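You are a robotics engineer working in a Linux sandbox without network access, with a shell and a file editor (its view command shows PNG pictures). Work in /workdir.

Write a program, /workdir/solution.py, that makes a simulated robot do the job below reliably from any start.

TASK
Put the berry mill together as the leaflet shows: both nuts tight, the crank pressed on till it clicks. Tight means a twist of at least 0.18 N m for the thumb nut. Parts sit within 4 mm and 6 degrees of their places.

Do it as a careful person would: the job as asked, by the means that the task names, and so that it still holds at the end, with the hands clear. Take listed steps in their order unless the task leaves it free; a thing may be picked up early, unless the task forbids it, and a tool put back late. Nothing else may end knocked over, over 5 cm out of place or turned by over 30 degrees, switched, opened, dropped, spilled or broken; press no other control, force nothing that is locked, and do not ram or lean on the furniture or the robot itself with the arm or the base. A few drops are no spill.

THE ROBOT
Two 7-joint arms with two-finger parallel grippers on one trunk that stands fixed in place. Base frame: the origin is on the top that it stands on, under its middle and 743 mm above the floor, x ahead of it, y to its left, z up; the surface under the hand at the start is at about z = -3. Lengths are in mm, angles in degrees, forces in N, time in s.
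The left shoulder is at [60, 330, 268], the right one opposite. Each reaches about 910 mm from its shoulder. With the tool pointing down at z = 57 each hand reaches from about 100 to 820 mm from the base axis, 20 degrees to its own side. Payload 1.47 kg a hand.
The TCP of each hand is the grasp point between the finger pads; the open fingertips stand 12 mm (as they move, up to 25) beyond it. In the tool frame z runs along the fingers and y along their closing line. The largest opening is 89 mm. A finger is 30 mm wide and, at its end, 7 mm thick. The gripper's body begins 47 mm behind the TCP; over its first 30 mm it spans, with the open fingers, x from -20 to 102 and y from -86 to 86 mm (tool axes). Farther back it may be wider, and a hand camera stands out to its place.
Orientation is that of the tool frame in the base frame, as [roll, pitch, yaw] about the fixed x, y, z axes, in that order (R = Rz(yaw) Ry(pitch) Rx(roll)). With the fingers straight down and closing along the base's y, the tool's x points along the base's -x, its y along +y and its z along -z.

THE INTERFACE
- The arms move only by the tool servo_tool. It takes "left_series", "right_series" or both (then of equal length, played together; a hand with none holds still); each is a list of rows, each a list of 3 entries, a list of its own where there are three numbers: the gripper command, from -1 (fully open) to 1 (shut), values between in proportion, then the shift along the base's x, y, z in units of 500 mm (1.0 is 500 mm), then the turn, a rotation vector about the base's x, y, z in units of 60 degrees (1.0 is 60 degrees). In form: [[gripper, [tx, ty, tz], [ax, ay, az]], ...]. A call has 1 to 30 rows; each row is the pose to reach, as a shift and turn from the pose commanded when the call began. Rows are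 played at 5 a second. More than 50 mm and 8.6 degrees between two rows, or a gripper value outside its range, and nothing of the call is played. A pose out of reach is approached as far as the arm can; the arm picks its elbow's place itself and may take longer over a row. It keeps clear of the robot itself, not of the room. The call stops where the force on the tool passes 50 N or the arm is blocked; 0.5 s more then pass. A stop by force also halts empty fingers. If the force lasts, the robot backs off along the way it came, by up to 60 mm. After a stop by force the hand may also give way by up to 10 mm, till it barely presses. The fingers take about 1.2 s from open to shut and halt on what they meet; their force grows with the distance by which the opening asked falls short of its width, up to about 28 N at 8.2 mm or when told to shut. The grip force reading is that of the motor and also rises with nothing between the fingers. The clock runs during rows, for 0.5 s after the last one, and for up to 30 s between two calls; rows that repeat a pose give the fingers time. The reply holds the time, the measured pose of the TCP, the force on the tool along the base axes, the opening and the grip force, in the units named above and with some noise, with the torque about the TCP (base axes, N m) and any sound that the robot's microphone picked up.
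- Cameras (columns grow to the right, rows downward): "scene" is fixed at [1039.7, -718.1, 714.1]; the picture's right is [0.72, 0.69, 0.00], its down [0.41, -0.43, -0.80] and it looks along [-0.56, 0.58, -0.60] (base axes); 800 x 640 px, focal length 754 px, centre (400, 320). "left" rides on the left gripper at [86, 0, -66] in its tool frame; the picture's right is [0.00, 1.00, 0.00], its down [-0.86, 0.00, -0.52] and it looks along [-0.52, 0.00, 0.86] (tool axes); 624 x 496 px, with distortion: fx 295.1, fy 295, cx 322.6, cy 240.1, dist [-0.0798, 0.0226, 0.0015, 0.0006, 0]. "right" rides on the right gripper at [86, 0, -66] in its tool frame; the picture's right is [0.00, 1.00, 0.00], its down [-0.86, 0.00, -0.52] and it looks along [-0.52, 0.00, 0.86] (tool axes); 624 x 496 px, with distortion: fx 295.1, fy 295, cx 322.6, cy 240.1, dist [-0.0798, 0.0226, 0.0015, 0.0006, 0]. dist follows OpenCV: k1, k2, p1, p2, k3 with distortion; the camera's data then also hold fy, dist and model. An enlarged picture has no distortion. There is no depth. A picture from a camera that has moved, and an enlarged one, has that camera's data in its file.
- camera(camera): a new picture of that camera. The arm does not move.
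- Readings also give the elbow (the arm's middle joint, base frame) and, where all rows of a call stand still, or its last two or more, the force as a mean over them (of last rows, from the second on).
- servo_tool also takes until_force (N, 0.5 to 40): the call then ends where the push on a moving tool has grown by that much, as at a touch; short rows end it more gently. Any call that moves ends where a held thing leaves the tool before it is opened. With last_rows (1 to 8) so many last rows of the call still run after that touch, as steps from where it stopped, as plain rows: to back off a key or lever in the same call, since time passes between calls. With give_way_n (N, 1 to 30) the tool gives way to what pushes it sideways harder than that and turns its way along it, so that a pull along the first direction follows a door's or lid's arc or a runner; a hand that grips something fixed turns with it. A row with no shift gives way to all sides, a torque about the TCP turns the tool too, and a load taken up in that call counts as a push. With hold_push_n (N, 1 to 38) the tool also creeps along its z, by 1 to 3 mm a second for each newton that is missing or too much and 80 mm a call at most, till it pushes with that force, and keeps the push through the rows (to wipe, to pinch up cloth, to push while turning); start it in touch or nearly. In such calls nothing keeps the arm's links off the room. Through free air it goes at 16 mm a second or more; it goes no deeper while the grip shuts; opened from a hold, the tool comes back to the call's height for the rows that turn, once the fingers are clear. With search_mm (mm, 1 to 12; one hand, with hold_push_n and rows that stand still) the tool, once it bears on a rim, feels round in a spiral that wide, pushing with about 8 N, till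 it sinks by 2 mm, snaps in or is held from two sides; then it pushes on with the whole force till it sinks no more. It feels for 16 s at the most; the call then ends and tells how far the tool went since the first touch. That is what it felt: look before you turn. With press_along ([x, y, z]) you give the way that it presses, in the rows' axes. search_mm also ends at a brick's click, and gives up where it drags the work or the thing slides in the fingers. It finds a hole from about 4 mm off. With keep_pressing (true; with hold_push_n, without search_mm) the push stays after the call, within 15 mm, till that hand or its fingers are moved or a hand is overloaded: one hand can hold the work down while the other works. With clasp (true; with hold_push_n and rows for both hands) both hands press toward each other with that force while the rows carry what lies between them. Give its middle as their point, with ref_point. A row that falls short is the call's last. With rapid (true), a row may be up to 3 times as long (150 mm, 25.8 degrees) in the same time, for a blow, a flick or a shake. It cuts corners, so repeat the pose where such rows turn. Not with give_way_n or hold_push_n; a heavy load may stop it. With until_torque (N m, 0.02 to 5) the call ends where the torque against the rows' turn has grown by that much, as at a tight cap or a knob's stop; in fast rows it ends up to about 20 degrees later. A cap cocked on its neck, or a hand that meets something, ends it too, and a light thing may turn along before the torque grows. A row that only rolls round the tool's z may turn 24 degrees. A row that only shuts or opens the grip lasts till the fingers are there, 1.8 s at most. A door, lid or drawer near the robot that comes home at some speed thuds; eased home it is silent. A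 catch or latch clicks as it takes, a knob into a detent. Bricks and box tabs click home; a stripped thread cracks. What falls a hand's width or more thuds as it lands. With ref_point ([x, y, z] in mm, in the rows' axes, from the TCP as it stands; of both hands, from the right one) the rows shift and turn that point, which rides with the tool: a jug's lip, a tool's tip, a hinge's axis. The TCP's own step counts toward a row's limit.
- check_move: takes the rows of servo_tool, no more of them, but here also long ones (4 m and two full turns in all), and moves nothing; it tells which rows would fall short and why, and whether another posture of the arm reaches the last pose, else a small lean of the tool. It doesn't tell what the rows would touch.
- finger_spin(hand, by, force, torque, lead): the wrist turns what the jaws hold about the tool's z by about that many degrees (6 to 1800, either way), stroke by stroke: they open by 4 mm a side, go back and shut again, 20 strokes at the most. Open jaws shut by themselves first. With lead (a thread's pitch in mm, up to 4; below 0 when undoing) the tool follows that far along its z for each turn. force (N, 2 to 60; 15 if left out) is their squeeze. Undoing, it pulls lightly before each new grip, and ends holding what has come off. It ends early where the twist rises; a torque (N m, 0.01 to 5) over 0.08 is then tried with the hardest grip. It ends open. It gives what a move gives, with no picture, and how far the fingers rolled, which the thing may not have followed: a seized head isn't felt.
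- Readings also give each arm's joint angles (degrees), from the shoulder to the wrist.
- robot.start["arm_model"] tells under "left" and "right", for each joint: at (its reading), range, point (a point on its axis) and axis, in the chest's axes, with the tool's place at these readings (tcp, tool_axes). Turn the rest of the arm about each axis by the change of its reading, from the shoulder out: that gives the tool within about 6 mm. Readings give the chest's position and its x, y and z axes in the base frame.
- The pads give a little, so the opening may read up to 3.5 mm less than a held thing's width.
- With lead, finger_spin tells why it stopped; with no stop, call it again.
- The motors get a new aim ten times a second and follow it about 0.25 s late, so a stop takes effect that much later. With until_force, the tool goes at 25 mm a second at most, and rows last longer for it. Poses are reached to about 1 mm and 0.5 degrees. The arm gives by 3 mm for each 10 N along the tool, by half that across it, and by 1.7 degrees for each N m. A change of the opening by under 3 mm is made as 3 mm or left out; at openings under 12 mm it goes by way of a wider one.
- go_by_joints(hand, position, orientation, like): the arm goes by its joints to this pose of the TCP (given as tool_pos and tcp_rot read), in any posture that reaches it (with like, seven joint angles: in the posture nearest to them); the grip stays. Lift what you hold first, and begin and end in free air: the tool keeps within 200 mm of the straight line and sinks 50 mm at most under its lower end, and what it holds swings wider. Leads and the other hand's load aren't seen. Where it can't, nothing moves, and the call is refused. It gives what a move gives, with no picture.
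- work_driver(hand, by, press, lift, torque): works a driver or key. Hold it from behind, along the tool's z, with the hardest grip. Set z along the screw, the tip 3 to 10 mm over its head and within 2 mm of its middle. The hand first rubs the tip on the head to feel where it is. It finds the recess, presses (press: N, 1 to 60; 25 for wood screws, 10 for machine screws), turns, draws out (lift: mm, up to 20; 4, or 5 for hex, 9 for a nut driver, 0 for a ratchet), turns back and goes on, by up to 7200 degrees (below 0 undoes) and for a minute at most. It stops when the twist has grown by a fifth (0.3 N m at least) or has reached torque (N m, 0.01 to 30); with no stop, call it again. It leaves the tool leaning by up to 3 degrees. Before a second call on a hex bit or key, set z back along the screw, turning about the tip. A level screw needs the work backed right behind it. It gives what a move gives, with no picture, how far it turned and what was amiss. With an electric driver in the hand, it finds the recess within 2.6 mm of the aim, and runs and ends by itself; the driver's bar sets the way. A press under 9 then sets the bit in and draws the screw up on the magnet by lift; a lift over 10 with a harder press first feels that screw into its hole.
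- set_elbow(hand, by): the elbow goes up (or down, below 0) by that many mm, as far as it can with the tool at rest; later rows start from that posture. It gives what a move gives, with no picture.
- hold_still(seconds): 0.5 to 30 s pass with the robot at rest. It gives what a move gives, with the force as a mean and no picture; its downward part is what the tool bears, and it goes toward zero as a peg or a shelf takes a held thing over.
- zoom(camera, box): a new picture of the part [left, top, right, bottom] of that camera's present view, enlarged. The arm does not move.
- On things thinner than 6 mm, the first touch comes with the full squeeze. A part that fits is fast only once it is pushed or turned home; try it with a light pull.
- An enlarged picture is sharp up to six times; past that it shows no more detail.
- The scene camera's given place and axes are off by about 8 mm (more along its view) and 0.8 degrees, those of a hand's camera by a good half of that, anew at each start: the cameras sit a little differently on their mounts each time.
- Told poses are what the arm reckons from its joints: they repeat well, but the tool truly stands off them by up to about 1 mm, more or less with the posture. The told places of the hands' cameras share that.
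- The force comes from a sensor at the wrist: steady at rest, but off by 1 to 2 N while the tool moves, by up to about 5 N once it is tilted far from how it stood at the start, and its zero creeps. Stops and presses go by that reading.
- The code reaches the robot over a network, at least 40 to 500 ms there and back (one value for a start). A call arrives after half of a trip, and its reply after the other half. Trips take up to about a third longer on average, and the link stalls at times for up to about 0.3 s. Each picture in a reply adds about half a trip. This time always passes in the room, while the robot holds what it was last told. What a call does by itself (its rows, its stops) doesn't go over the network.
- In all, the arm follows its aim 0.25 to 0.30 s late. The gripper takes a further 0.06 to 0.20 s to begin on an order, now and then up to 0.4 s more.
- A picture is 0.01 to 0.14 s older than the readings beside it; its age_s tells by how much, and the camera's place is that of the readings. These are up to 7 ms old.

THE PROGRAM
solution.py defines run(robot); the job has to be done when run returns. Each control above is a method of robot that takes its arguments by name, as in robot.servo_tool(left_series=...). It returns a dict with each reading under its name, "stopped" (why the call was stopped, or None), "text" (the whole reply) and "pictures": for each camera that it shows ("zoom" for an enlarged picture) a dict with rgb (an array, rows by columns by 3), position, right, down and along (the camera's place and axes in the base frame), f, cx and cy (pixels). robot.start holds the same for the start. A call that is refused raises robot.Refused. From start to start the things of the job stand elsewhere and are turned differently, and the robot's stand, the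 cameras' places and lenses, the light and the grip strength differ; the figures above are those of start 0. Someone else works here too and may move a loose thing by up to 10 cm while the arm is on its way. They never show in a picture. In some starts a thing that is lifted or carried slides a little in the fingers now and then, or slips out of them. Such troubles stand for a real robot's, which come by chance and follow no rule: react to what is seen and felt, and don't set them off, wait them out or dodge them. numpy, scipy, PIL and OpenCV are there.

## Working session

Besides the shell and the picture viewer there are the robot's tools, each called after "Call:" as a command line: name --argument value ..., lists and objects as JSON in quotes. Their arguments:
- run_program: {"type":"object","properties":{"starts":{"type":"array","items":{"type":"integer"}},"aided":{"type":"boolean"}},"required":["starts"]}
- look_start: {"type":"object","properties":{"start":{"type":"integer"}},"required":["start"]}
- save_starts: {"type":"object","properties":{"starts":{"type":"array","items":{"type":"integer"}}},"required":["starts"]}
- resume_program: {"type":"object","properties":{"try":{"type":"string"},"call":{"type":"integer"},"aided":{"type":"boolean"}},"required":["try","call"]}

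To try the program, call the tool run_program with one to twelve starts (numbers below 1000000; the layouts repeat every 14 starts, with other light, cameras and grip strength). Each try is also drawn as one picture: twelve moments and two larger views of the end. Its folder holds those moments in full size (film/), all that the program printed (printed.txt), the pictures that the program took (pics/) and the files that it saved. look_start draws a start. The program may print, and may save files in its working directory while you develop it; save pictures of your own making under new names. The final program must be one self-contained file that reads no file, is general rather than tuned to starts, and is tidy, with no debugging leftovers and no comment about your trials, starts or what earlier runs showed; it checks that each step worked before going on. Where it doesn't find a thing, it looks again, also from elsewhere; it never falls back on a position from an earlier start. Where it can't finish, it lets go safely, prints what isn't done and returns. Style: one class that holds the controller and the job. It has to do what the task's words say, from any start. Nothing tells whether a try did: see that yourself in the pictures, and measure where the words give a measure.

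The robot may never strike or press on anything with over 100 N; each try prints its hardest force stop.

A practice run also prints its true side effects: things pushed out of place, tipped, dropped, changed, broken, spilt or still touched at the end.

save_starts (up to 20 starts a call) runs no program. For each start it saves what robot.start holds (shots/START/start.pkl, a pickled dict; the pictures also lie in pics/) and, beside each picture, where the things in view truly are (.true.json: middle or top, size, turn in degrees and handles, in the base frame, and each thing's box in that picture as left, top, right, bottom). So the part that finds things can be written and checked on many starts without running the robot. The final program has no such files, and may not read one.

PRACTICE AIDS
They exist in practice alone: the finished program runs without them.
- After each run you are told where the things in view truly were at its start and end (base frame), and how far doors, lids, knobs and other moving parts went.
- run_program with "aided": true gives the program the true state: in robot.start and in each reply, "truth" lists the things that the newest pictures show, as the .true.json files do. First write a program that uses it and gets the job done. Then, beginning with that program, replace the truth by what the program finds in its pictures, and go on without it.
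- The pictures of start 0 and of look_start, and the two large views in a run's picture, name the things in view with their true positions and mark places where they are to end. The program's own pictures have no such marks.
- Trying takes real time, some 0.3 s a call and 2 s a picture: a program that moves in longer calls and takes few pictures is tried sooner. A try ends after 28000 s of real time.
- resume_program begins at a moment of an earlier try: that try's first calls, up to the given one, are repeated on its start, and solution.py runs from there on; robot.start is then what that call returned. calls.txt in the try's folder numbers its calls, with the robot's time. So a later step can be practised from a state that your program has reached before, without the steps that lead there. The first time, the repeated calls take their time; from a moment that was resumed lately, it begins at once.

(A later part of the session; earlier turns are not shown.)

```bash
cd /workdir && cat src/f_look.py
```

```text
    # ----------------------------------------------------------- looking

    def look(self, camera, target=None, radius=0.0):
        """An undistorted picture; with a target, enlarged to show that far around it."""
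        lens = self.robot.start["pictures"][camera]
        size = np.array(lens["rgb"].shape[1::-1])
        low, high = np.zeros(2), size
        if target is not None:
            local = apply(inverse(self.camera(camera)), target)
            slope = local[:2] / max(local[2], 1)
            spot = slope * (1 - 0.06 * min(slope @ slope, 2)) * lens["f"] + (lens["cx"], lens["cy"])
            half = size * np.clip(lens["f"] * radius / max(local[2], 1) / size[1], 0.1, 0.5)
            low = np.clip(spot - half, 0, size - 2 * half)
            high = low + 2 * half
        picture = self.call("zoom", camera=camera, box=[int(edge) for edge in (*low, *high)])["pictures"]["zoom"]
        robot = np.vstack([self.figure(hand, loaded=False) for hand in HANDS])
        view = make_view(camera, picture, self.mounts[camera], robot)
        if target is None and len(self.tints[camera]) < 7:
            tint = table_tint(view, self.table)
            self.tints[camera] += [] if tint is None else [tint]
        view.table = self.table_colour(camera)
        return view

    def look_at(self, hand, shape, place):
        return self.look(hand, apply(place, shape.middle), 1.2 * shape.radius + 50)

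    def camera(self, hand):
        return self.tool(hand) @ CAMERA_MOUNT @ self.mounts[hand]

    def table_colour(self, camera):
        return np.median(self.tints[camera] or sum(self.tints.values(), []), axis=0)

    def viewpoints(self, hand, target, distance, headings, dips, screens):
        """Free poses from which the hand's camera sees the target past the screens, the easiest first."""
        options = []
        for heading, dip in itertools.product(headings, dips):
            tool = looking_at(target, distance, heading, dip)
            eye = (tool @ CAMERA_MOUNT)[:3, 3]
            if (lowest(tool[None], self.gear(hand))[0] > self.floor
                    and cast(screens, eye, (target - eye)[None])[0][0] > 1):
                options.append(Record(chain=tool[None], opening=self.width(hand), cost=abs(dip - dips[0]) / 30))
        options = self.free_ways(hand, options, self.bodies(), 25)
        return sorted(options, key=lambda option: option.cost + self.effort(hand, option.joints[0]))

    def effort(self, hand, joints):
        return np.linalg.norm((joints - self.joints(hand)) * JOINT_WEIGHTS) / 150

    def go_to_see(self, hand, target, distance, headings=range(0, 360, 30), dips=(70, 55, 40), screens=()):
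        """Brings the hand's camera to bear on the target; tells whether that could be done."""
        for option in self.viewpoints(hand, np.asarray(target, float), distance, headings, dips, screens)[:2]:
            self.make_way_for(hand)
            if self.travel(hand, option.joints[0], needed=False):
                return True
        return False

    def close_view(self, shape, place, others):
        """A clear, enlarged view of a shape at a place, from where a hand stands or can go; else None."""
        middle = apply(place, shape.middle)
        for hand in HANDS:
            ray = middle - self.camera(hand)[:3, 3]
            if np.linalg.norm(ray) < 480 and unit(ray)[2] < -0.7 and unit(ray) @ self.camera(hand)[:3, 2] > 0.75:
                view = self.look_at(hand, shape, place)
                if agreement(view, shape, place, others)[1] > 0.97:
                    return view
        for hand in sorted(HANDS, key=lambda hand: np.linalg.norm(middle - shoulder(hand)) + 400 * self.parked(hand)):
            if any(self.go_to_see(hand, middle, away + shape.radius, screens=others) for away in (240, 300, 380)):
                return self.look_at(hand, shape, place)
        return None

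    def sweep(self, hand, spots):
        """Adds overviews of the table around the spots, given for the right hand."""
        for x, y in spots:
            if self.go_to_see(hand, (x, y * SIDE[hand], self.table), 480):
                self.views.append(self.look(hand))

    # ---------------------------------------------------------- the room

    def find_room(self):
        """Finds the leaflet, and the wall that it stands against; the wrists turn for more views if need be."""
        things = self.bodies()[len(self.room):]
        for hand, angle in (*itertools.product(HANDS, (50, -100)), (None, 0)):
            score, place = find_leaflet(self.views, self.table, fixtures(self.table)[1:] + things)
            if score > 4.2 or self.leaflet:
                break
            if hand is None:
                raise RuntimeError("the leaflet is not to be seen")
            self.glide(hand, self.aim[hand] @ turn(Z, angle))
            self.views += [self.look(hand), self.look("scene")]
        guesses = [place] if self.leaflet is None else [
            start @ shift(y=back) for start in (place, self.leaflet.place) for back in (0, -35, -70)]
        self.leaflet = max((fit_leaflet(self.views, guess, self.table, things) for guess in guesses),
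                           key=lambda fit: fit.support)
        self.room = fixtures(self.table) + [(build(LEAFLET.solids, self.leaflet.scale), self.leaflet.place)]
        self.wall = find_table_end(self.views, self.leaflet.place, self.room[1:])
        taken_up = (apply(inverse(self.wall), self.first_figure[:, :3])[:, 1] + self.first_figure[:, 3]).max()
        self.room.append((build([box((-3000, 3000), (max(taken_up, 10), 900), (-5, 2000), WHITE)]), self.wall))
        self.outline = table_outline(self.views, self.table)
        for hand in HANDS:
            self.choose_rest(hand)

    # ------------------------------------------------------- calibrating

    def study_frame(self, hand):
        """Enlarged views of the frame from several sides and distances, and in several parts of the picture."""
        frame, studies = self.frame, []
        middle, facing = apply(frame.place, frame.shape.middle), bearing(frame.place[:3, 0])
        stands = [(35, 65, 250, 0), (125, 50, 330, 130), (215, 70, 450, -220), (305, 55, 260, 0)]
        spares = [(80, 70, 450, 200), (260, 70, 260, 0), (170, 60, 300, -100), (350, 60, 400, 150)]
        for number, (side, dip, distance, aside) in enumerate(stands + spares):
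            if number >= len(stands) and len(studies) >= len(stands):
                break
            target = middle + apply(turn(Z, facing + side), (0, aside, 0))
            if self.go_to_see(hand, target, distance, facing + side + np.array([0, 20, -20, 45, -45]), (dip, 60, 45)):
                self.views.append(self.look(hand))
                studies.append(self.look(hand, middle, 150))
        return studies

    def sightings(self, studies):
        """For each view that shows the frame well, where its corners lie in the picture."""
        frame, seen = self.frame, []
        for view in studies:
            turns = [spun(frame.shape, frame.place, yaw) for yaw in (-6, -3, 0, 3, 6)]
            rough = match([view], frame.shape, turns, 40, ())[1]
            ray = apply(rough, frame.shape.middle) - view.place[:3, 3]
            fits = [refine([view], frame.shape, start, (10, 10, 20, 1.5, 1.5, 3), reaches=WIDE_REACHES)
                    for start in [frame.place] + [moved(rough, share * ray) for share in (-0.04, 0, 0.04, 0.08)]]
            place, support = max(fits, key=lambda fit: fit[1])
            if support > 0.62:
                seen.append((view, project(view, apply(inverse(view.place) @ place, frame.shape.corners[::5]))))
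        if not all(sum(view.camera == hand for view, _ in seen) >= 2 for hand in HANDS):
            raise RuntimeError("the frame was not seen well enough")
        return seen

    def calibrate(self, studies, post=None):
        """Finds the hand cameras' true mounts, the mill's scale and the table's height from views of the frame
        and, once it has been felt, the height of its posts."""
        seen, start, corners = self.sightings(studies), self.frame.place, build(FRAME.solids).corners[::5]
        spreads = np.r_[30, 30, 10, 5, 0.05, np.tile((5, 5, 7, 0.6, 0.6, 0.6), 2)]

        def mount(numbers, hand):
            return nudge(numbers[5:].reshape(2, 6)[HANDS.index(hand)])

        def placed(numbers):
            return shift(*start[:2, 3]) @ shift(*numbers[:3]) @ turn(Z, bearing(start[:3, 0]) + numbers[3])

        def misses(numbers):
            scale = USUAL_SCALE + numbers[4]
            points = apply(placed(numbers), corners * scale)
            felt = 0.0 if post is None else numbers[2] + POST_HEIGHT * scale - post
            return np.concatenate([numbers / spreads / 2, np.full(20, 2 * felt)] + [
                (project(view, apply(inverse(view.told @ mount(numbers, view.camera)), points)) - spots).ravel() / 2
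                for view, spots in seen])

        numbers = optimize.least_squares(misses, np.zeros(len(spreads)), loss="soft_l1", x_scale=spreads).x
        self.mounts.update({hand: mount(numbers, hand) for hand in HANDS})
        self.table, self.scale = numbers[2], USUAL_SCALE + numbers[4]
        self.frame.place, self.frame.shape = placed(numbers), build(FRAME.solids, self.scale)
        for view in self.views + studies:
            view.place, view.table = view.told @ self.mounts[view.camera], self.table_colour(view.camera)

    def tell_front(self, studies):
        """The frame looks nearly the same turned about; its stop bar and its covers tell which way it stands."""
        marks, rest = build(FRAME_MARKS, self.scale), build(FRAME.solids[:-len(FRAME_MARKS)], self.scale)
        self.frame.place = max((self.frame.place, self.frame.place @ turn(Z, 180)), key=lambda place: refine(
            studies, marks, place, np.full(6, 0.2), [(rest, place)], (3, 2))[1])

    def feel_post(self):
        """The height of the frame's posts, by a touch with the shut fingers."""
        tops = [self.frame.place @ self.sized(shift(x, y, POST_HEIGHT)) for x in (-62, 62) for y in (-43, 43)]
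        touches = [top @ facing_down(heading) @ shift(z=-fingertip(0)) for top in tops for heading in range(0, 360, 45)]
        ways = [way for hand in HANDS for way in self.free_ways(hand, [
            Record(chain=np.array([moved(at, 75 * Z), moved(at, 28 * Z)]), opening=0.0, cost=2.0 * self.parked(hand))
            for at in touches], self.bodies())]
        hand = self.begin(cheapest(ways)).hand
        above = self.aim[hand]
        self.way_out[hand] = [above]
        self.glide(hand, moved(above, -45 * Z))
        touched = self.touch(hand, moved(above, -100 * Z), speed=15, force=4)
        height = self.unloaded(hand)[2, 3] - fingertip(0)
        self.withdraw(hand)
        self.set_grip(hand, WIDEST)
        if not touched or abs(height - POST_HEIGHT * self.scale) > 22:
            raise RuntimeError("the frame's post was not where it was seen")
        return height

    # ------------------------------------------------------ finding things

    def add(self, kind, place, seat=None):
        self.things.append(Record(kind=kind, shape=build(kind.solids, self.scale), place=place, seat=seat,
                                  seats=None, grip=None, hold=None, lost=False, tried=[]))
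        return self.things[-1]

    def place_at(self, thing, place):
        """Notes a thing's new place; what sits in the frame goes with it."""
        thing.place, thing.lost = place, False
        for part in self.mill() if thing is self.frame else ():
            part.place, part.lost = place @ self.sized(part.seat), False

    def candidates(self, kind, views, spots, others, faces):
        """Places on the table, at the spots, where such a thing may lie: (rating, place), the best first."""
        shape, found = build(kind.solids, self.scale), []
        for spot, (down, flips) in itertools.product(spots, faces):
            score, place = search(views, kind, shape, down, self.table, spot, others)
            for yaw in (0, 180)[:2 if len(kind.twins) == 1 else 1] if score > 0.25 else ():
                fitted, rating = settle(views, shape, spun(shape, place, yaw), others)
                found.append((rating * score ** 0.3 * (0.8 if flips else 1), fitted))
        return sorted(found, key=lambda pair: -pair[0])

    def guesses(self, kind, faces, refuted=()):
        """Places where the overviews show something like a thing of the kind, one for each spot, the best first."""
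        shape, others, found = build(kind.solids, self.scale), self.scenery(), []
        level = self.table + shape.middle[2] - shape.corners[:, 2].min()
        for spot in likely_spots(self.views, shape, others, (400, 0, level), 800):
            room = body_gaps(spot[None, None], [0.0], others)[0]
            if (len(found) < 7 and inside(self.outline, spot) > 0 and room > 6
                    and all(np.linalg.norm(spot - each) > 20 for each in refuted)):
                rated = [(rating * min(1, 0.4 + room / 40), place) for view in nearest_views(self.views, spot, others)
                         for rating, place in self.candidates(kind, [view], [spot], others, faces)]
                found.append(max(rated, key=lambda pair: pair[0], default=(0.0, None)))
        return [place for rating, place in sorted(found, key=lambda pair: -pair[0]) if rating > 0]

    def find(self, kind, near=None):
        """The place of a thing of the kind that is not yet known, made sure of in a close view."""
        shape, upright = build(kind.solids, self.scale), [face for face in kind.faces if not face[1]]
        sweeps = [(hand, [(x, y * SIDE[hand])]) for x, y in ([] if near is None else [near[:2]]) for hand in HANDS]
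        sweeps += [(hand, spots) for spots in (OVERVIEWS, FURTHER_OVERVIEWS) for hand in HANDS]
        best, refuted = (FAIRLY_SURE, None), []
        for hand, spots in [(None, [])] + sorted(sweeps[:2], key=lambda sweep: self.parked(sweep[0])) + sweeps[2:]:
            self.sweep(hand, spots)
            for guess in self.guesses(kind, upright if near is None and hand is None else kind.faces, refuted)[:3]:
                middle, others = apply(guess, shape.middle), self.scenery()
                refuted.append(middle)
                view = self.close_view(shape, guess, others)
                for rating, place in self.candidates(kind, [view], [middle], others, kind.faces)[:1] if view else ():
                    if rating > SURE:
                        return place
                    best = max(best, (rating, place), key=lambda pair: pair[0])
            if best[1] is not None and hand:
                return best[1]
        raise RuntimeError(f"the {kind.name} is not to be seen")

    def find_again(self, thing):
        """Looks for a thing that is not where it was believed to be."""
        if thing.seats and np.linalg.norm((thing.place - self.frame.place)[:2, 3]) < 150:
            self.check_seat(thing)
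            if not thing.lost:
                return
        for part in self.mill() if thing is self.frame else ():
            part.lost = True
        self.views = [self.look(camera) for camera in CAMERAS]
        place = self.find(thing.kind, apply(thing.place, thing.shape.middle))
        if thing is self.frame and apart(place, thing.place)[1] > 90:
            place = place @ turn(Z, 180)
        self.place_at(thing, place)

    def survey(self):
        """Finds the room, the frame and the loose parts, and calibrates the cameras on the way."""
        self.views = [self.look(camera) for camera in CAMERAS[::-1]]
        self.find_room()
        for hand in HANDS[::-1]:
            self.sweep(hand, OVERVIEWS)
        self.find_room()
        self.floor = 150.0
        self.frame = self.add(FRAME, np.eye(4), seat=np.eye(4))
        self.persist(self.measure_mill)
        self.find_room()
        for kind in (HOPPER, PAN, FULL_CRADLE, CRANK, CAP, CAP, NUT, NUT):
            place = self.find(kind)
            for part, offset in IN_CRADLE if kind is FULL_CRADLE else [(kind, np.eye(4))]:
                self.add(part, place @ self.sized(offset))
        self.floor = self.table + 105

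    def measure_mill(self):
        """Finds the frame and takes from it the mill's scale, the table's height and the cameras' mounts."""
        self.frame.lost, self.frame.seat = True, None
        try:
            guesses = self.guesses(FRAME, FRAME.faces)
            if not guesses:
                raise RuntimeError("the frame is not to be seen")
            self.frame.place, self.frame.lost = guesses[0], False
            studies = [view for hand in sorted(HANDS, key=self.parked) for view in self.study_frame(hand)]
            self.calibrate(studies)
            self.tell_front(studies)
            self.calibrate(studies, self.feel_post())
        except RuntimeError:
            self.views = [self.look("scene")]
            for hand in HANDS:
                self.sweep(hand, OVERVIEWS + FURTHER_OVERVIEWS)
            raise
        finally:
            self.frame.lost, self.frame.seat = False, np.eye(4)

    # --------------------------------------------------- keeping track

    def sight(self, hand, thing, spread):
        """Puts a thing's place right by a close view, unless it is hidden; breaks off if it is not there."""
        view, others = self.look_at(hand, thing.shape, thing.place), self.scenery(thing)
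        if agreement(view, thing.shape, thing.place, others)[1] > 0.2:
            place, rating = settle([view], thing.shape, thing.place, others, spread)
            if rating < STILL_THERE:
                self.miss(thing, "is not where it was")
            self.place_at(thing, place)

    def check_neighbours(self, hand):
        """Breaks off if a loose thing in view has left its place."""
        view = self.look(hand)
        for thing in self.loose():
            if thing is not self.load[hand]:
                suits, shown = agreement(view, thing.shape, thing.place, self.scenery(thing))
                if shown > 0.8 and suits < 0.25:
                    self.miss(thing, "has been moved")

    def check_hold(self, hand):
        """Sees how the part lies in the fingers now; breaks off if it is gone."""
        thing, tool = self.load[hand], self.tool(hand)
        view, others = self.look_at(hand, thing.shape, thing.place), self.scenery(thing)
        pads = tool @ shift(z=fingertip(self.width(hand)) - 8)
        fits = [refine([view], thing.shape, pads @ slip @ inverse(pads) @ thing.place, (3, 0.6, 3, 0.7, 4, 0.7),
                       others, WIDE_REACHES[1:], pads) for slip in SLIPS]
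        place, support = max(fits, key=lambda fit: fit[1] - 0.004 * sum(apart(fit[0], thing.place)))
        if support * agreement(view, thing.shape, place, others)[0] > STILL_THERE:
            thing.place, thing.hold = place, inverse(tool) @ place
        elif self.width(hand) < 1:
            self.miss(thing, "is not in the fingers")
        else:
            raise RuntimeError(f"the {thing.kind.name} lies askew in the fingers")

    def seat_views(self, thing, place, hand):
        """Views of a place in the frame: from where the hand is, if one is named, and then from other sides."""
        target, others, used = apply(place, thing.kind.grips[0].tips * self.scale), self.scenery(thing), []
        for _ in range(3):
            if used or hand is None:
                headings = [each for each in range(0, 360, 30) if all(abs(wrap(each - old)) > 50 for old in used)]
                hand = next((each for each in sorted(HANDS, key=self.parked) for away in (230, 320)
                             if self.go_to_see(each, target, away, headings, (55, 70, 40), others)), None)
            if hand is None:
                return
            used.append(bearing(target - self.camera(hand)[:3, 3]))
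            yield self.look_at(hand, thing.shape, place)

    def check_seat(self, thing, hand=None):
        """Tells whether a part sits in a seat that it was meant for, and notes where it is or that it is lost."""
        frame, shape, views = self.frame, thing.shape, []
        thing.seat, thing.lost = None, True
        for view in self.seat_views(thing, frame.place @ self.sized(thing.seats[len(thing.seats) // 2]), hand):
            views.append(view)
            place, rating = settle(views, frame.shape, frame.place, self.scenery(frame), 2.0)
            if rating > SURE:
                self.place_at(frame, place)
            others = self.scenery(thing)
            seat = max(thing.seats, key=lambda seat: sum(
                np.prod(agreement(each, shape, frame.place @ self.sized(seat), others)) for each in views))
            goal, outward = frame.place @ self.sized(seat), unit(np.subtract(*thing.kind.way[-2:]))
            snug, support = max((refine(views, shape, goal @ pose(share * outward * thing.kind.play[:3]),
                                        thing.kind.play, others, WIDE_REACHES[2:], goal) for share in (0, 0.4, 0.8)),
                                key=lambda fit: fit[1])
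            free, best = max((refine(views, shape, moved(goal, lift * Z), (4, 4, 4, 5, 5, 5), others, WIDE_REACHES)
                              for lift in (0, 10, 20)), key=lambda fit: fit[1])
            place = snug if support > best - 0.1 else free
            suits, shown = np.array([agreement(each, shape, place, others) for each in views]).T
            thing.lost = max(support, best) * (suits @ shown) / (shown.sum() + 0.01) < STILL_THERE
            if not thing.lost:
                thing.place = place
                if (abs(gap(np.eye(4), inverse(goal) @ place)) < np.maximum(thing.kind.play, 3)).all():
                    thing.seat = inverse(frame.place) @ place
                    thing.seat[:3, 3] /= self.scale
                    return True
        return False
```

```bash
cd /workdir && cat src/h_handle.py src/i_job.py src/z_run.py
```

```text
    # ---------------------------------------------------------- planning
    # A way is a chain of tool poses with an opening and a cost; a way that works also has a hand and postures.

    def sized(self, p):
        """A pose given in the parts' nominal sizes, at this mill's scale."""
        return pose(p[:3, 3] * self.scale, p[:3, :3])

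    def hold_of(self, grip, twin=0):
        """The tool's pose in the part's frame for a grip."""
        back = fingertip(grip.width * self.scale) * grip.rotation[:, 2]
        return turn(Z, twin) @ pose(grip.tips * self.scale - back, grip.rotation)

    def grip_in_use(self, thing):
        """The grip as the part now lies in the fingers."""
        tips = inverse(thing.hold) @ shift(z=fingertip(thing.grip.width * self.scale))
        return Record(rotation=tips[:3, :3], tips=tips[:3, 3] / self.scale, width=thing.grip.width, cost=0.0)

    def spread(self, grip, play):
        return min(grip.width * self.scale + play, WIDEST)

    def hand_gaps(self, chains, opening, bodies, enough=10.0):
        """The room that the gripper has to spare along each chain."""
        balls = hand_balls(opening)
        gaps = body_gaps(carried(chains.reshape(-1, 4, 4), balls), 1.1 * balls[:, 3] - 0.35, bodies, enough)
        return gaps.reshape(len(chains), -1).min(1)

    def free_ways(self, hand, ways, bodies, least=0.5, partner=None):
        """Those of the ways that the hand can follow with `least` room to spare, the cheapest first."""
        clear = []
        for opening in {way.opening for way in ways}:
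            some = [way for way in ways if way.opening == opening]
            chains = np.array([way.chain for way in some])
            stretch = np.linalg.norm(chains[..., :3, 3] - WRIST * chains[..., :3, 2] - shoulder(hand), axis=2).max(1)
            near = np.flatnonzero((stretch < FULL_STRETCH) & (chains[..., 2, 2].max(1) < 0.3))
            for i, room in zip(near, self.hand_gaps(chains[near], opening, bodies, least + 8) if len(near) else ()):
                if room > least:
                    lean, cramp = 1 + chains[i, :, 2, 2].max(), np.clip(150 - chains[i, :, 0, 3].min(), 0, 120)
                    some[i].cost += (least + 8 - room) / 16 + 2.5 * lean + cramp / 40
                    clear.append(some[i])
        if not clear:
            return []
        costs, postures = self.postures(hand, np.array([way.chain for way in clear]), bodies, partner)
        for way, cost, joints in zip(clear, costs, postures):
            way.cost, way.joints, way.hand = way.cost + cost, joints, hand
        return cheapest(way for way in clear if np.isfinite(way.cost))

    def ways_to_take(self, hand, thing, place, grips, without=()):
        """Ways to the thing at a place and off with it: as the hand came, or out of the frame as the part went in."""
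        kind, ways = thing.kind, []
        corners = apply(inverse(self.frame.place) @ place, thing.shape.corners) / self.scale
        in_frame = (np.abs(corners[:, :2]) < (97, 72)).all(1).any()
        exits = np.subtract(kind.way[-2::-1], kind.way[-1]) @ self.frame.place[:3, :3].T
        for grip, twin in itertools.product(grips, kind.twins):
            at = place @ self.hold_of(grip, twin)
            cost = grip.cost + 0.7 * thing.tried.count(grip) + 0.3 * self.parked(hand)
            for play, back, extra in ((26, 120, 0.0), (12, 120, 0.7), (12, 80, 2.0)):
                start = moved(at @ shift(z=-back), back * max(0.8 + at[2, 2], 0) * Z)
                chain = [start, at @ shift(z=-60), at @ shift(z=-25), at]
                chain += [moved(at, offset) for offset in exits] if in_frame else [moved(at, 20 * Z), start]
                ways.append(Record(thing=thing, grip=grip, chain=np.array(chain),
                                   opening=self.spread(grip, play), cost=cost + extra))
        return self.free_ways(hand, ways, self.bodies(thing, *without) + [(thing.shape, place)])

    def ways_to_put(self, hand, kind, grips, paths, bodies, after=(), least=0.5):
        """Ways to lead a part along one of the paths, each with its `places`, and to let go of it there."""
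        ways = []
        for grip, twin in itertools.product(grips, kind.twins):
            hold = self.hold_of(grip, twin)
            for path in paths:
                chain = path.places @ hold
                chain = np.concatenate([chain, chain[-1] @ np.array([*after, shift(z=-60)])])
                ways.append(Record(path=path, grip=grip, twin=twin, chain=chain, opening=self.spread(grip, 5),
                                   cost=path.cost))
        return self.free_ways(hand, ways, bodies, least)

    def ways_to_fit(self, thing, seats, mill, around, hands=HANDS, grips=None):
        """Ways to set the part into one of the seats; `mill` and `around` are bodies, the frame the first."""
        kind, points, paths = thing.kind, skin(thing.shape), []
        for seat in seats:
            places = np.array([mill[0][1] @ self.sized(shift(*offset) @ seat) for offset in kind.way])
            if body_gaps(carried(places, points), np.zeros(len(points)), around[1:]).min() > 4:
                paths.append(Record(seat=seat, places=places, cost=apart(seat, np.eye(4))[1] / 60))
        return cheapest(way for hand in hands for way in self.ways_to_put(
            hand, kind, grips or kind.grips, paths, mill + around, kind.after, -1.5 if grips else 0.5))

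    def ways_to_fit_now(self, thing, seats, without=(), **choice):
        return self.ways_to_fit(thing, seats, solid(self.mill()), self.bodies(thing, *self.mill(), *without), **choice)

    def ways_to_fetch(self, thing, place, puts):
        """Ways to take the thing at a place with a hand and a grip that suit one of the ways to put it."""
        ways = []
        for hand in HANDS:
            costs = {put.grip: put.cost for put in puts[::-1] if put.hand == hand}
            for way in self.ways_to_take(hand, thing, place, costs):
                way.cost += costs[way.grip]
                ways.append(way)
        return cheapest(ways)

    def flips(self, thing):
        """How often the thing has to be turned over before it lies as it should."""
        return min(thing.kind.faces, key=lambda face: min(
            (thing.place @ turn(Z, twin))[2, :3] @ face[0] for twin in thing.kind.twins))[1]

    def free_spots(self, thing):
        """Spots on the table with room for the thing, out of the work's way; near and roomy ones first."""
        spots = plan_grid((400, 0, self.table + 12), 9, 45.0)
        spots = spots[[inside(self.outline, spot) > thing.shape.radius + 30 for spot in spots]]
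        gaps = body_gaps(spots[:, None], [thing.shape.radius], self.bodies(thing)[1:], 70.0)
        wanted = (gaps > 18) & (body_gaps(spots[:, None], [thing.shape.radius], self.keep_clear) > 0)
        costs = (np.linalg.norm(spots - thing.place[:3, 3], axis=1) / 300 - gaps / 35
                 + np.linalg.norm(spots - (400, 0, 0), axis=1) / 200)
        return spots[wanted][np.argsort(costs[wanted])]

    def way_to_lay(self, thing, takes, puts=None, most_flips=2):
        """A way to lay the thing on the table with one of the takes' grips, if it can be so that one of the
        puts may follow; with the take as its `take`. None if there is none."""
        kind, bodies, spots = thing.kind, self.bodies(thing), self.free_spots(thing)[:45]
        grips = [{take.grip: take for take in takes[::-1] if take.hand == hand} for hand in HANDS]
        for down, flips in sorted(kind.faces, key=lambda face: face[1]):
            yaws = np.arange(0, 360 / len(kind.twins) if abs(down[2]) == 1 else 360, 30)
            for spot in spots if flips <= most_flips else ():
                places = [resting(thing.shape, down, yaw, spot, self.table) for yaw in yaws]
                paths = [Record(places=np.array([moved(place, lift * Z) for lift in (110, 50, 0)]), cost=0.0)
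                         for place in places]
                ways = []
                for hand, choice in zip(HANDS, grips):
                    for way in self.ways_to_put(hand, kind, list(choice)[-10:], paths, bodies):
                        way.take = choice[way.grip]
                        way.cost += way.take.cost
                        ways.append(way)
                for path, way in reversed({way.path: way for way in cheapest(ways)[::-1]}.items()):
                    if flips or not puts or any(fetch.cost < 9 for fetch in
                                                self.ways_to_fetch(thing, path.places[-1], puts)):
                        return way
        return None

    def ways_to_press(self, site, bodies, hub=84.0):
        """Ways for one hand's shut fingers to the crank's hub, each with a `brace` for the other hand opposite."""
        def ways(hand, x, partner):
            side, found = np.sign(x), []
            for lean, tilt in itertools.product((*FAN, 60, -60), (0, 20, 40)):
                at = (site @ self.sized(shift(x, -21, 99.6)) @ turn(X, lean) @ shift(14 * side)
                      @ facing_down(90 + 90 * side, tilt) @ shift(15, 0, (2 if tilt else 9) - fingertip(0)))
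                found.append(Record(chain=np.array([at @ shift(z=-90), at]), opening=0.0, cost=tilt / 40))
            return self.free_ways(hand, found, bodies, partner=partner)

        pushes = []
        for hand in HANDS:
            for push in ways(hand, hub + 27, column(other(hand)))[:3]:
                for brace in ways(other(hand), -80, self.figure(hand, push.joints[-1]))[:1]:
                    push.brace, push.cost = brace, max(push.cost, brace.cost)
                    pushes.append(push)
        return cheapest(pushes)

    # ----------------------------------------------- taking and putting

    def follow(self, way, slack):
        """Shifts a way onto its thing as that is seen now; breaks off if it has moved too far for that."""
        before = way.thing.place
        self.sight(way.hand, way.thing, slack)
        if max(apart(before, way.thing.place)) > 2 * slack:
            raise RuntimeError(f"the {way.thing.kind.name} has been moved")
        way.chain = way.thing.place @ inverse(before) @ way.chain

    def reach_for(self, way):
        """From the start of a way, closes the fingers on its thing."""
        hand, thing = way.hand, way.thing
        self.check_neighbours(hand)
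        self.follow(way, 7.0)
        self.way_out[hand] = [way.chain[0]]
        self.glide(hand, way.chain[1])
        self.follow(way, 3.0)
        self.way_out[hand] = [way.chain[1], way.chain[0]]
        if self.glide(hand, way.chain[3], until_force=8):
            thing.tried.append(way.grip)
            self.miss(thing, "stopped the open fingers")
        self.follow(way, 2.5)
        self.set_grip(hand, 0)
        thing.tried.append(way.grip)
        if not -4.5 < self.width(hand) - way.grip.width * self.scale < 2.5:
            self.set_grip(hand, way.opening)
            self.miss(thing, "is not between the fingers as it should be")

    def take(self, ways):
        """Picks up a part by one of the ways; returns the hand."""
        way = self.begin(ways)
        hand, thing = way.hand, way.thing
        self.reach_for(way)
        thing.grip, thing.hold = way.grip, inverse(self.hold_of(way.grip))
        self.load[hand], self.way_out[hand] = thing, list(way.chain[4:])
        if self.glide(hand, way.chain[4], until_force=12):
            self.release(hand)
            raise RuntimeError(f"the {thing.kind.name} is stuck")
        self.withdraw(hand)
        self.check_hold(hand)
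        return hand

    def release(self, hand):
        """Opens the fingers as far as there is room and draws them off the part."""
        thing, chain = self.load[hand], np.array([[self.aim[hand], self.aim[hand] @ shift(z=-25)]])
        roomy = [play for play in (16, 10) if self.hand_gaps(chain, self.spread(thing.grip, play), self.bodies()) > 1]
        self.load[hand], self.way_out[hand] = None, [self.aim[hand] @ shift(z=-60)]
        self.set_grip(hand, self.spread(thing.grip, max(roomy, default=5)))
        self.withdraw(hand)

    def lay(self, way):
        """Sets the held part on the table."""
        hand, thing = self.begin([way]).hand, self.load[way.hand]
        goal = way.path.places[-1] @ turn(Z, way.twin)
        at = goal @ inverse(thing.hold)
        self.way_out[hand] = [way.chain[0]]
        self.glide(hand, moved(at, 60 * Z))
        if not self.touch(hand, moved(at, 8 * Z), force=4):
            self.touch(hand, moved(at, -5 * Z), speed=12)
        self.release(hand)
        thing.place = goal
        self.sight(hand, thing, 6.0)

    def set_down(self, hand):
        """Frees a hand of what it holds."""
        thing = self.load[hand]
        if self.width(hand) < thing.grip.width * self.scale - 6:
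            self.miss(thing, "has slipped out of the fingers")
        way = self.way_to_lay(thing, [Record(hand=hand, grip=self.grip_in_use(thing), cost=0.0)])
        if way is None:
            raise RuntimeError(f"there is no place to set the {thing.kind.name} down")
        self.lay(way)

    def relay(self, thing, puts=None):
        """Lays a loose thing in a better place or on a better side; tells whether there is a way to do that."""
        flips = self.flips(thing)
        takes = cheapest(way for hand in HANDS for way in self.ways_to_take(
            hand, thing, thing.place, thing.kind.pinches))
        way = self.way_to_lay(thing, takes, puts, max(flips - 1, 0)) or self.way_to_lay(thing, takes, None, flips)
        if way is None:
            return False
        self.take([way.take])
        self.lay(way)
        return True

    # ------------------------------------------------ a site for the frame

    def strain(self, site, limit):
        """The cost of the hardest step with the frame at the site; inf if that is over the limit."""
        around = self.room + solid(thing for thing in self.things if thing.kind in dict(IN_CRADLE))
        parts = [next(thing for thing in self.things if thing.kind is kind) for kind, _ in STEPS]
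        mill = [(self.frame.shape, site)] + [
            (part.shape, site @ self.sized(seats[len(seats) // 2])) for part, (_, seats) in zip(parts, STEPS)]
        hardest = 0.0
        for step in (0, *range(len(STEPS), 0, -1)):
            ways = (self.ways_to_press(site, mill + around) if step == len(STEPS)
                    else self.ways_to_fit(parts[step], STEPS[step][1], mill[:step + 1], around))
            if not ways or ways[0].cost > limit:
                return np.inf
            hardest = max(hardest, ways[0].cost)
        return hardest

    def sweep_of(self, site):
        """The frame's base at places along its way to the site."""
        base = build([box((-100, 100), (-75, 75), (0, 120), BROWN)], self.scale)
        return [(base, blend(self.frame.place, site, share)) for share in np.linspace(1, 0, 7, endpoint=False)]

    def in_the_way(self, things, bodies, room):
        return [thing for thing in things for points in [apply(thing.place, skin(thing.shape))]
                if body_gaps(points[None], np.zeros(len(points)), bodies)[0] < room]

    def choose_site(self):
        """A place to which the frame is easily drawn and where the work is easily done, or None."""
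        start, space = self.frame.place, build(WORK_SPACE, self.scale)
        fixed = self.room[1:] + solid(thing for thing in self.things if thing.kind is CRADLE)
        rim = skin(build([box((-100, 100), (-75, 75), (4, 5), BROWN)], self.scale))
        room = min(body_gaps(apply(start, rim)[None], np.zeros(len(rim)), fixed)[0] - 1, 15)
        sites = []
        for offset, yaw in itertools.product(plan_grid((0, 0, 0), 7, 50.0), range(-180, 180, 20)):
            site = moved(start @ turn(Z, yaw), offset)
            if 250 < site[0, 3] < 750 and abs(site[1, 3]) < 400 and inside(self.outline, site[:3, 3]) > 150:
                swept = self.sweep_of(site)
                if body_gaps(carried(np.array([p for _, p in swept]), rim), np.zeros(len(rim)), fixed).min() > room:
                    sites.append((np.linalg.norm(offset) / 150 + abs(yaw) / 60, swept + [(space, site)]))
        best, least, spare = None, np.inf, 40
        for effort, swept in sorted(sites, key=lambda pair: pair[0]):
            site, effort = swept[-1][1], effort + 0.5 * len(self.in_the_way(self.loose(), swept, 8))
            if spare and least - effort > 1.5:
                total = effort + self.strain(site, min(least - effort, HARDEST - 1))
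                spare -= best is not None
                if total < least:
                    best, least = site, total
            elif not spare:
                break
        return best

    def drag(self, site):
        """Draws the frame, which is too heavy to lift, toward the site by one of its walls."""
        frame, ways = self.frame, []
        distance, angle = apart(frame.place, site)
        for share, hand in itertools.product((1.0, 0.5), HANDS):
            goal = blend(frame.place, site, share * min(1, 200 / (distance + 1), 60 / (angle + 1)))
            beyond = goal @ turn(Z, np.clip(gap(frame.place, goal)[5], -8, 8))
            places = [blend(frame.place, goal, part) for part in (0, 0.25, 0.5, 0.75)] + [beyond, goal]
            options = []
            for grip in FRAME.grips:
                hold = self.hold_of(grip)
                at = frame.place @ hold
                chain = [moved(at @ shift(z=-60), 50 * Z), at @ shift(z=-60), at @ shift(z=-25), at]
                chain += [moved(place @ hold, 4 * Z) for place in places] + [goal @ hold, goal @ hold @ shift(z=-70)]
                options.append(Record(thing=frame, grip=grip, goal=goal, chain=np.array(chain),
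                                      opening=self.spread(grip, 26), cost=6 * (1 - share)))
            ways += self.free_ways(hand, options, self.bodies(frame))
        way = self.begin(cheapest(ways))
        self.reach_for(way)
        if not self.glide(way.hand, *way.chain[4:7], speed=70, wait=0):
            self.glide(way.hand, *way.chain[7:-1], speed=70)
        self.set_grip(way.hand, way.opening)
        self.way_out[way.hand] = [self.aim[way.hand] @ shift(z=-70)]
        self.place_at(frame, self.tool(way.hand) @ inverse(self.hold_of(way.grip)))
        self.withdraw(way.hand)
        self.find_again(frame)

    def place_frame(self):
        """Sees to it that the frame stands where the hands can do every step."""
        site, space = None, build(WORK_SPACE, self.scale)
        for _ in range(10):
            if self.strain(self.frame.place, HARDEST) <= HARDEST:
                self.keep_clear = [(space, self.frame.place)]
                return
            if site is None or max(apart(site, self.frame.place)) < 6:
                site = self.choose_site()
            if site is None:
                break
            self.keep_clear = self.sweep_of(site) + [(space, site)]
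            for thing in self.in_the_way(self.loose(), self.keep_clear[:-1], 14):
                if thing.kind not in dict(IN_CRADLE):
                    self.relay(thing, self.ways_to_fit(thing, thing.kind.seats, [(self.frame.shape, site)], self.room))
            self.drag(site)
        raise RuntimeError("the frame cannot be brought to a place where it can be worked on")

    # ---------------------------------------------------------- the steps

    def fetch(self, kind, seats):
        """Picks up a part of the kind so that it can be fitted, moving it or others first if need be."""
        parts = [thing for thing in self.loose() if thing.kind is kind]
        for _ in range(5):
            puts = self.ways_to_fit_now(parts[0], seats, parts)
            ways = cheapest(way for part in parts for way in self.ways_to_fetch(part, part.place, puts))
            if ways:
                return self.take(ways)
            if not (puts and any(self.relay(part, puts) for part in sorted(parts, key=self.flips))):
                self.make_room(parts[0], None if puts else seats)
        raise RuntimeError(f"the {kind.name} cannot be picked up for fitting")

    def make_room(self, part, seats):
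        """Moves away a loose thing that keeps the hands from the seats or, without seats, from the part."""
        def opens(without):
            if seats:
                return self.ways_to_fit_now(part, seats, without)
            return any(self.ways_to_take(hand, part, part.place, part.kind.pinches, without) for hand in HANDS)

        spot = (self.frame if seats else part).place[:3, 3]
        others = sorted((thing for thing in self.loose() if thing is not part),
                        key=lambda thing: np.linalg.norm(thing.place[:3, 3] - spot))
        singly = (thing for thing in others if opens([thing]))
        jointly = (thing for count, thing in enumerate(others, 1) if opens(others[:count]))
        if not any(self.relay(thing) for thing in itertools.chain(singly, jointly)):
            raise RuntimeError(f"the hands cannot get at the {part.kind.name} or its seat")

    def insert(self, hand, seats):
        """Leads the held part into one of the seats, by sight and at the last by touch."""
        thing, kind = self.load[hand], self.load[hand].kind
        way = self.begin(self.ways_to_fit_now(thing, seats, hands=[hand], grips=[self.grip_in_use(thing)]))

        def sighted():
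            self.sight(hand, self.frame, 3.0)
            self.check_hold(hand)
            return [self.frame.place @ self.sized(shift(*offset) @ way.path.seat) @ turn(Z, way.twin)
                    @ inverse(thing.hold) for offset in kind.way]

        def short():
            return (chain[-1] - self.unloaded(hand))[:3, 3] @ inward

        chain = sighted()
        for _ in range(3):
            self.way_out[hand] = [chain[0]]
            self.glide(hand, chain[1], speed=70)
            chain = sighted()
            inward = unit((chain[-1] - chain[-2])[:3, 3])
            for step in range(1, len(chain) - 1):
                if self.touch(hand, chain[step], force=4):
                    break
                self.way_out[hand].insert(0, chain[step])
            else:
                self.touch(hand, moved(chain[-1], kind.feel * inward), speed=12)
                if kind.search and (short() > 3 or kind is NUT):
                    self.glide(hand, self.aim[hand], wait=3, hold_push_n=kind.search, search_mm=4,
                               press_along=inward.tolist())
                if short() < 3:
                    self.way_out[hand] = [self.aim[hand], *self.way_out[hand]]
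                    return inward
            self.withdraw(hand)
        raise RuntimeError(f"the {kind.name} does not go into its seat")

    def tighten(self, hand):
        """Turns the held nut down its stud, stroke by stroke, till it is tight."""
        nut, start = self.load[hand], self.aim[hand]
        self.load[hand], nut.lost = None, True
        for _ in range(22):
            reply = self.call("finger_spin", hand=hand, by=STROKE, force=15, torque=NUT_TORQUE, lead=1.0)
            self.aim[hand], self.opening[hand] = self.tool(hand), self.width(hand)
            self.way_out[hand] = [self.aim[hand] @ shift(z=-60)]
            if self.width(hand) < nut.grip.width:
                raise RuntimeError("the nut has left its stud")
            if "torque asked for" in (reply["stopped"] or ""):
                self.load[hand], nut.lost = nut, False
                return
            start = pose((start[:3, 3] + self.aim[hand][:3, 3]) / 2, start[:3, :3])
            start[2, 3] = self.aim[hand][2, 3] - 0.2
            self.glide(hand, start @ turn(Z, STROKE / 2), start, speed=230)
        raise RuntimeError("the nut does not get tight")

    def lower_crank(self, hand):
        """Leads the handle down its arc, at first rolling in the fingers and then resting on one of them.
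        Left to swing, the crank would work itself off the shaft."""
        crank, start = self.load[hand], self.aim[hand]
        angle = gap(np.eye(4), inverse(self.frame.place) @ crank.place)[3]
        handle, opening = np.array([0, 0, -64 * self.scale]), self.spread(crank.grip, 4)
        chain = []
        for turned in np.arange(12, abs(angle), 12):
            place = crank.place @ turn(X, -np.sign(angle) * turned)
            tool = moved(start, apply(place, handle) - apply(crank.place, handle)) @ shift(z=min(turned / 6, 6))
            if len(chain) > 1 and not self.free_ways(hand, [Record(chain=tool[None], opening=opening + 6, cost=0.0)],
                                                     self.bodies() + [(crank.shape, place)]):
                break
            chain.append(tool)
        if len(chain) > 2:
            self.glide(hand, *chain[:2], speed=25, until_force=14)
            self.load[hand] = None
            self.set_grip(hand, opening)
            self.glide(hand, *chain[2:], speed=25, until_force=6)
            self.load[hand] = crank

    def fit(self, kind, seats):
        """Sets a part of the kind into one of the seats, unless one sits there."""
        if any(part.seats is seats for part in self.mill()):
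            return
        hand = self.fetch(kind, seats)
        thing, self.load[hand].seats = self.load[hand], seats
        inward = self.insert(hand, seats)
        if kind is PAN:
            self.touch(hand, moved(self.aim[hand], -10 * Z - 3 * inward), speed=8)
            self.touch(hand, moved(self.aim[hand], 0.5 * Z + 5 * inward), speed=5)
        if kind is NUT:
            self.tighten(hand)
        if kind is CRANK:
            self.lower_crank(hand)
        self.release(hand)
        if not self.check_seat(thing, hand):
            raise RuntimeError(f"the {kind.name} is not in its seat")

    def press_crank(self):
        """Presses the crank on till it clicks, while the other hand holds the frame from the far side."""
        crank = next(part for part in self.things if part.kind is CRANK)
        push = self.begin(self.ways_to_press(self.frame.place, self.bodies(), crank.seat[0, 3]))
        brace, axis = self.begin([push.brace], alone=False), self.frame.place[:3, 0]
        self.heard.clear()
        for way, toward in ((brace, axis), (push, -axis)):
            self.way_out[way.hand] = [way.chain[1], way.chain[0]]
            self.glide(way.hand, way.chain[1] @ shift(z=-45))
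            if self.touch(way.hand, way.chain[1], force=5):
                raise RuntimeError("the fingers do not get beside the mill")
            if not self.touch(way.hand, moved(way.chain[1], (24 + crank.kind.play[0]) * toward), speed=10):
                raise RuntimeError("the fingers do not meet the mill")
        for force in (8, 14, 20, 26, 32, 38, 38):
            if not self.clicked():
                self.glide(push.hand, self.aim[push.hand], wait=5, hold_push_n=force, press_along=(-axis).tolist())
        self.withdraw(push.hand)
        self.withdraw(brace.hand)
        if not self.clicked():
            raise RuntimeError("the crank has not clicked")

    def clicked(self):
        return any(word in sound for sound in self.heard for word in ("snap", "click"))

    # ------------------------------------------------------ the whole job

    def free_hands(self):
        for hand in HANDS:
            self.withdraw(hand)
            if self.load[hand]:
                self.set_down(hand)

    def persist(self, step, *arguments, attempts=8):
        """Does a step; after a mishap, frees the hands, finds what was lost and tries again."""
        for attempt in range(attempts):
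            try:
                self.free_hands()
                for thing in self.things:
                    if thing.lost:
                        self.find_again(thing)
                return step(*arguments)
            except (RuntimeError, self.robot.Refused) as mishap:
                print(f"Trouble: {mishap}.")
        raise RuntimeError("a step keeps failing")

    def stand_clear(self):
        for hand in self.rest:
            self.travel(hand, self.rest[hand])

    def build_mill(self):
        to_do = [kind.name for kind, _ in STEPS] + ["pressing the crank on"]
        try:
            self.survey()
            self.persist(self.place_frame, attempts=4)
            for kind, seats in STEPS:
                self.persist(self.fit, kind, seats)
                to_do.pop(0)
            self.persist(self.press_crank, attempts=3)
            to_do.pop(0)
        except (RuntimeError, self.robot.Refused) as trouble:
            print(f"Giving up: {trouble}.")
        for last_step in (self.free_hands, self.free_hands, self.stand_clear):
            with contextlib.suppress(RuntimeError, self.robot.Refused):
                last_step()
        print("Not done: " + ", ".join(to_do) + "." if to_do else "The mill is put together.")


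def run(robot):
    MillBuilder(robot).build_mill()
```

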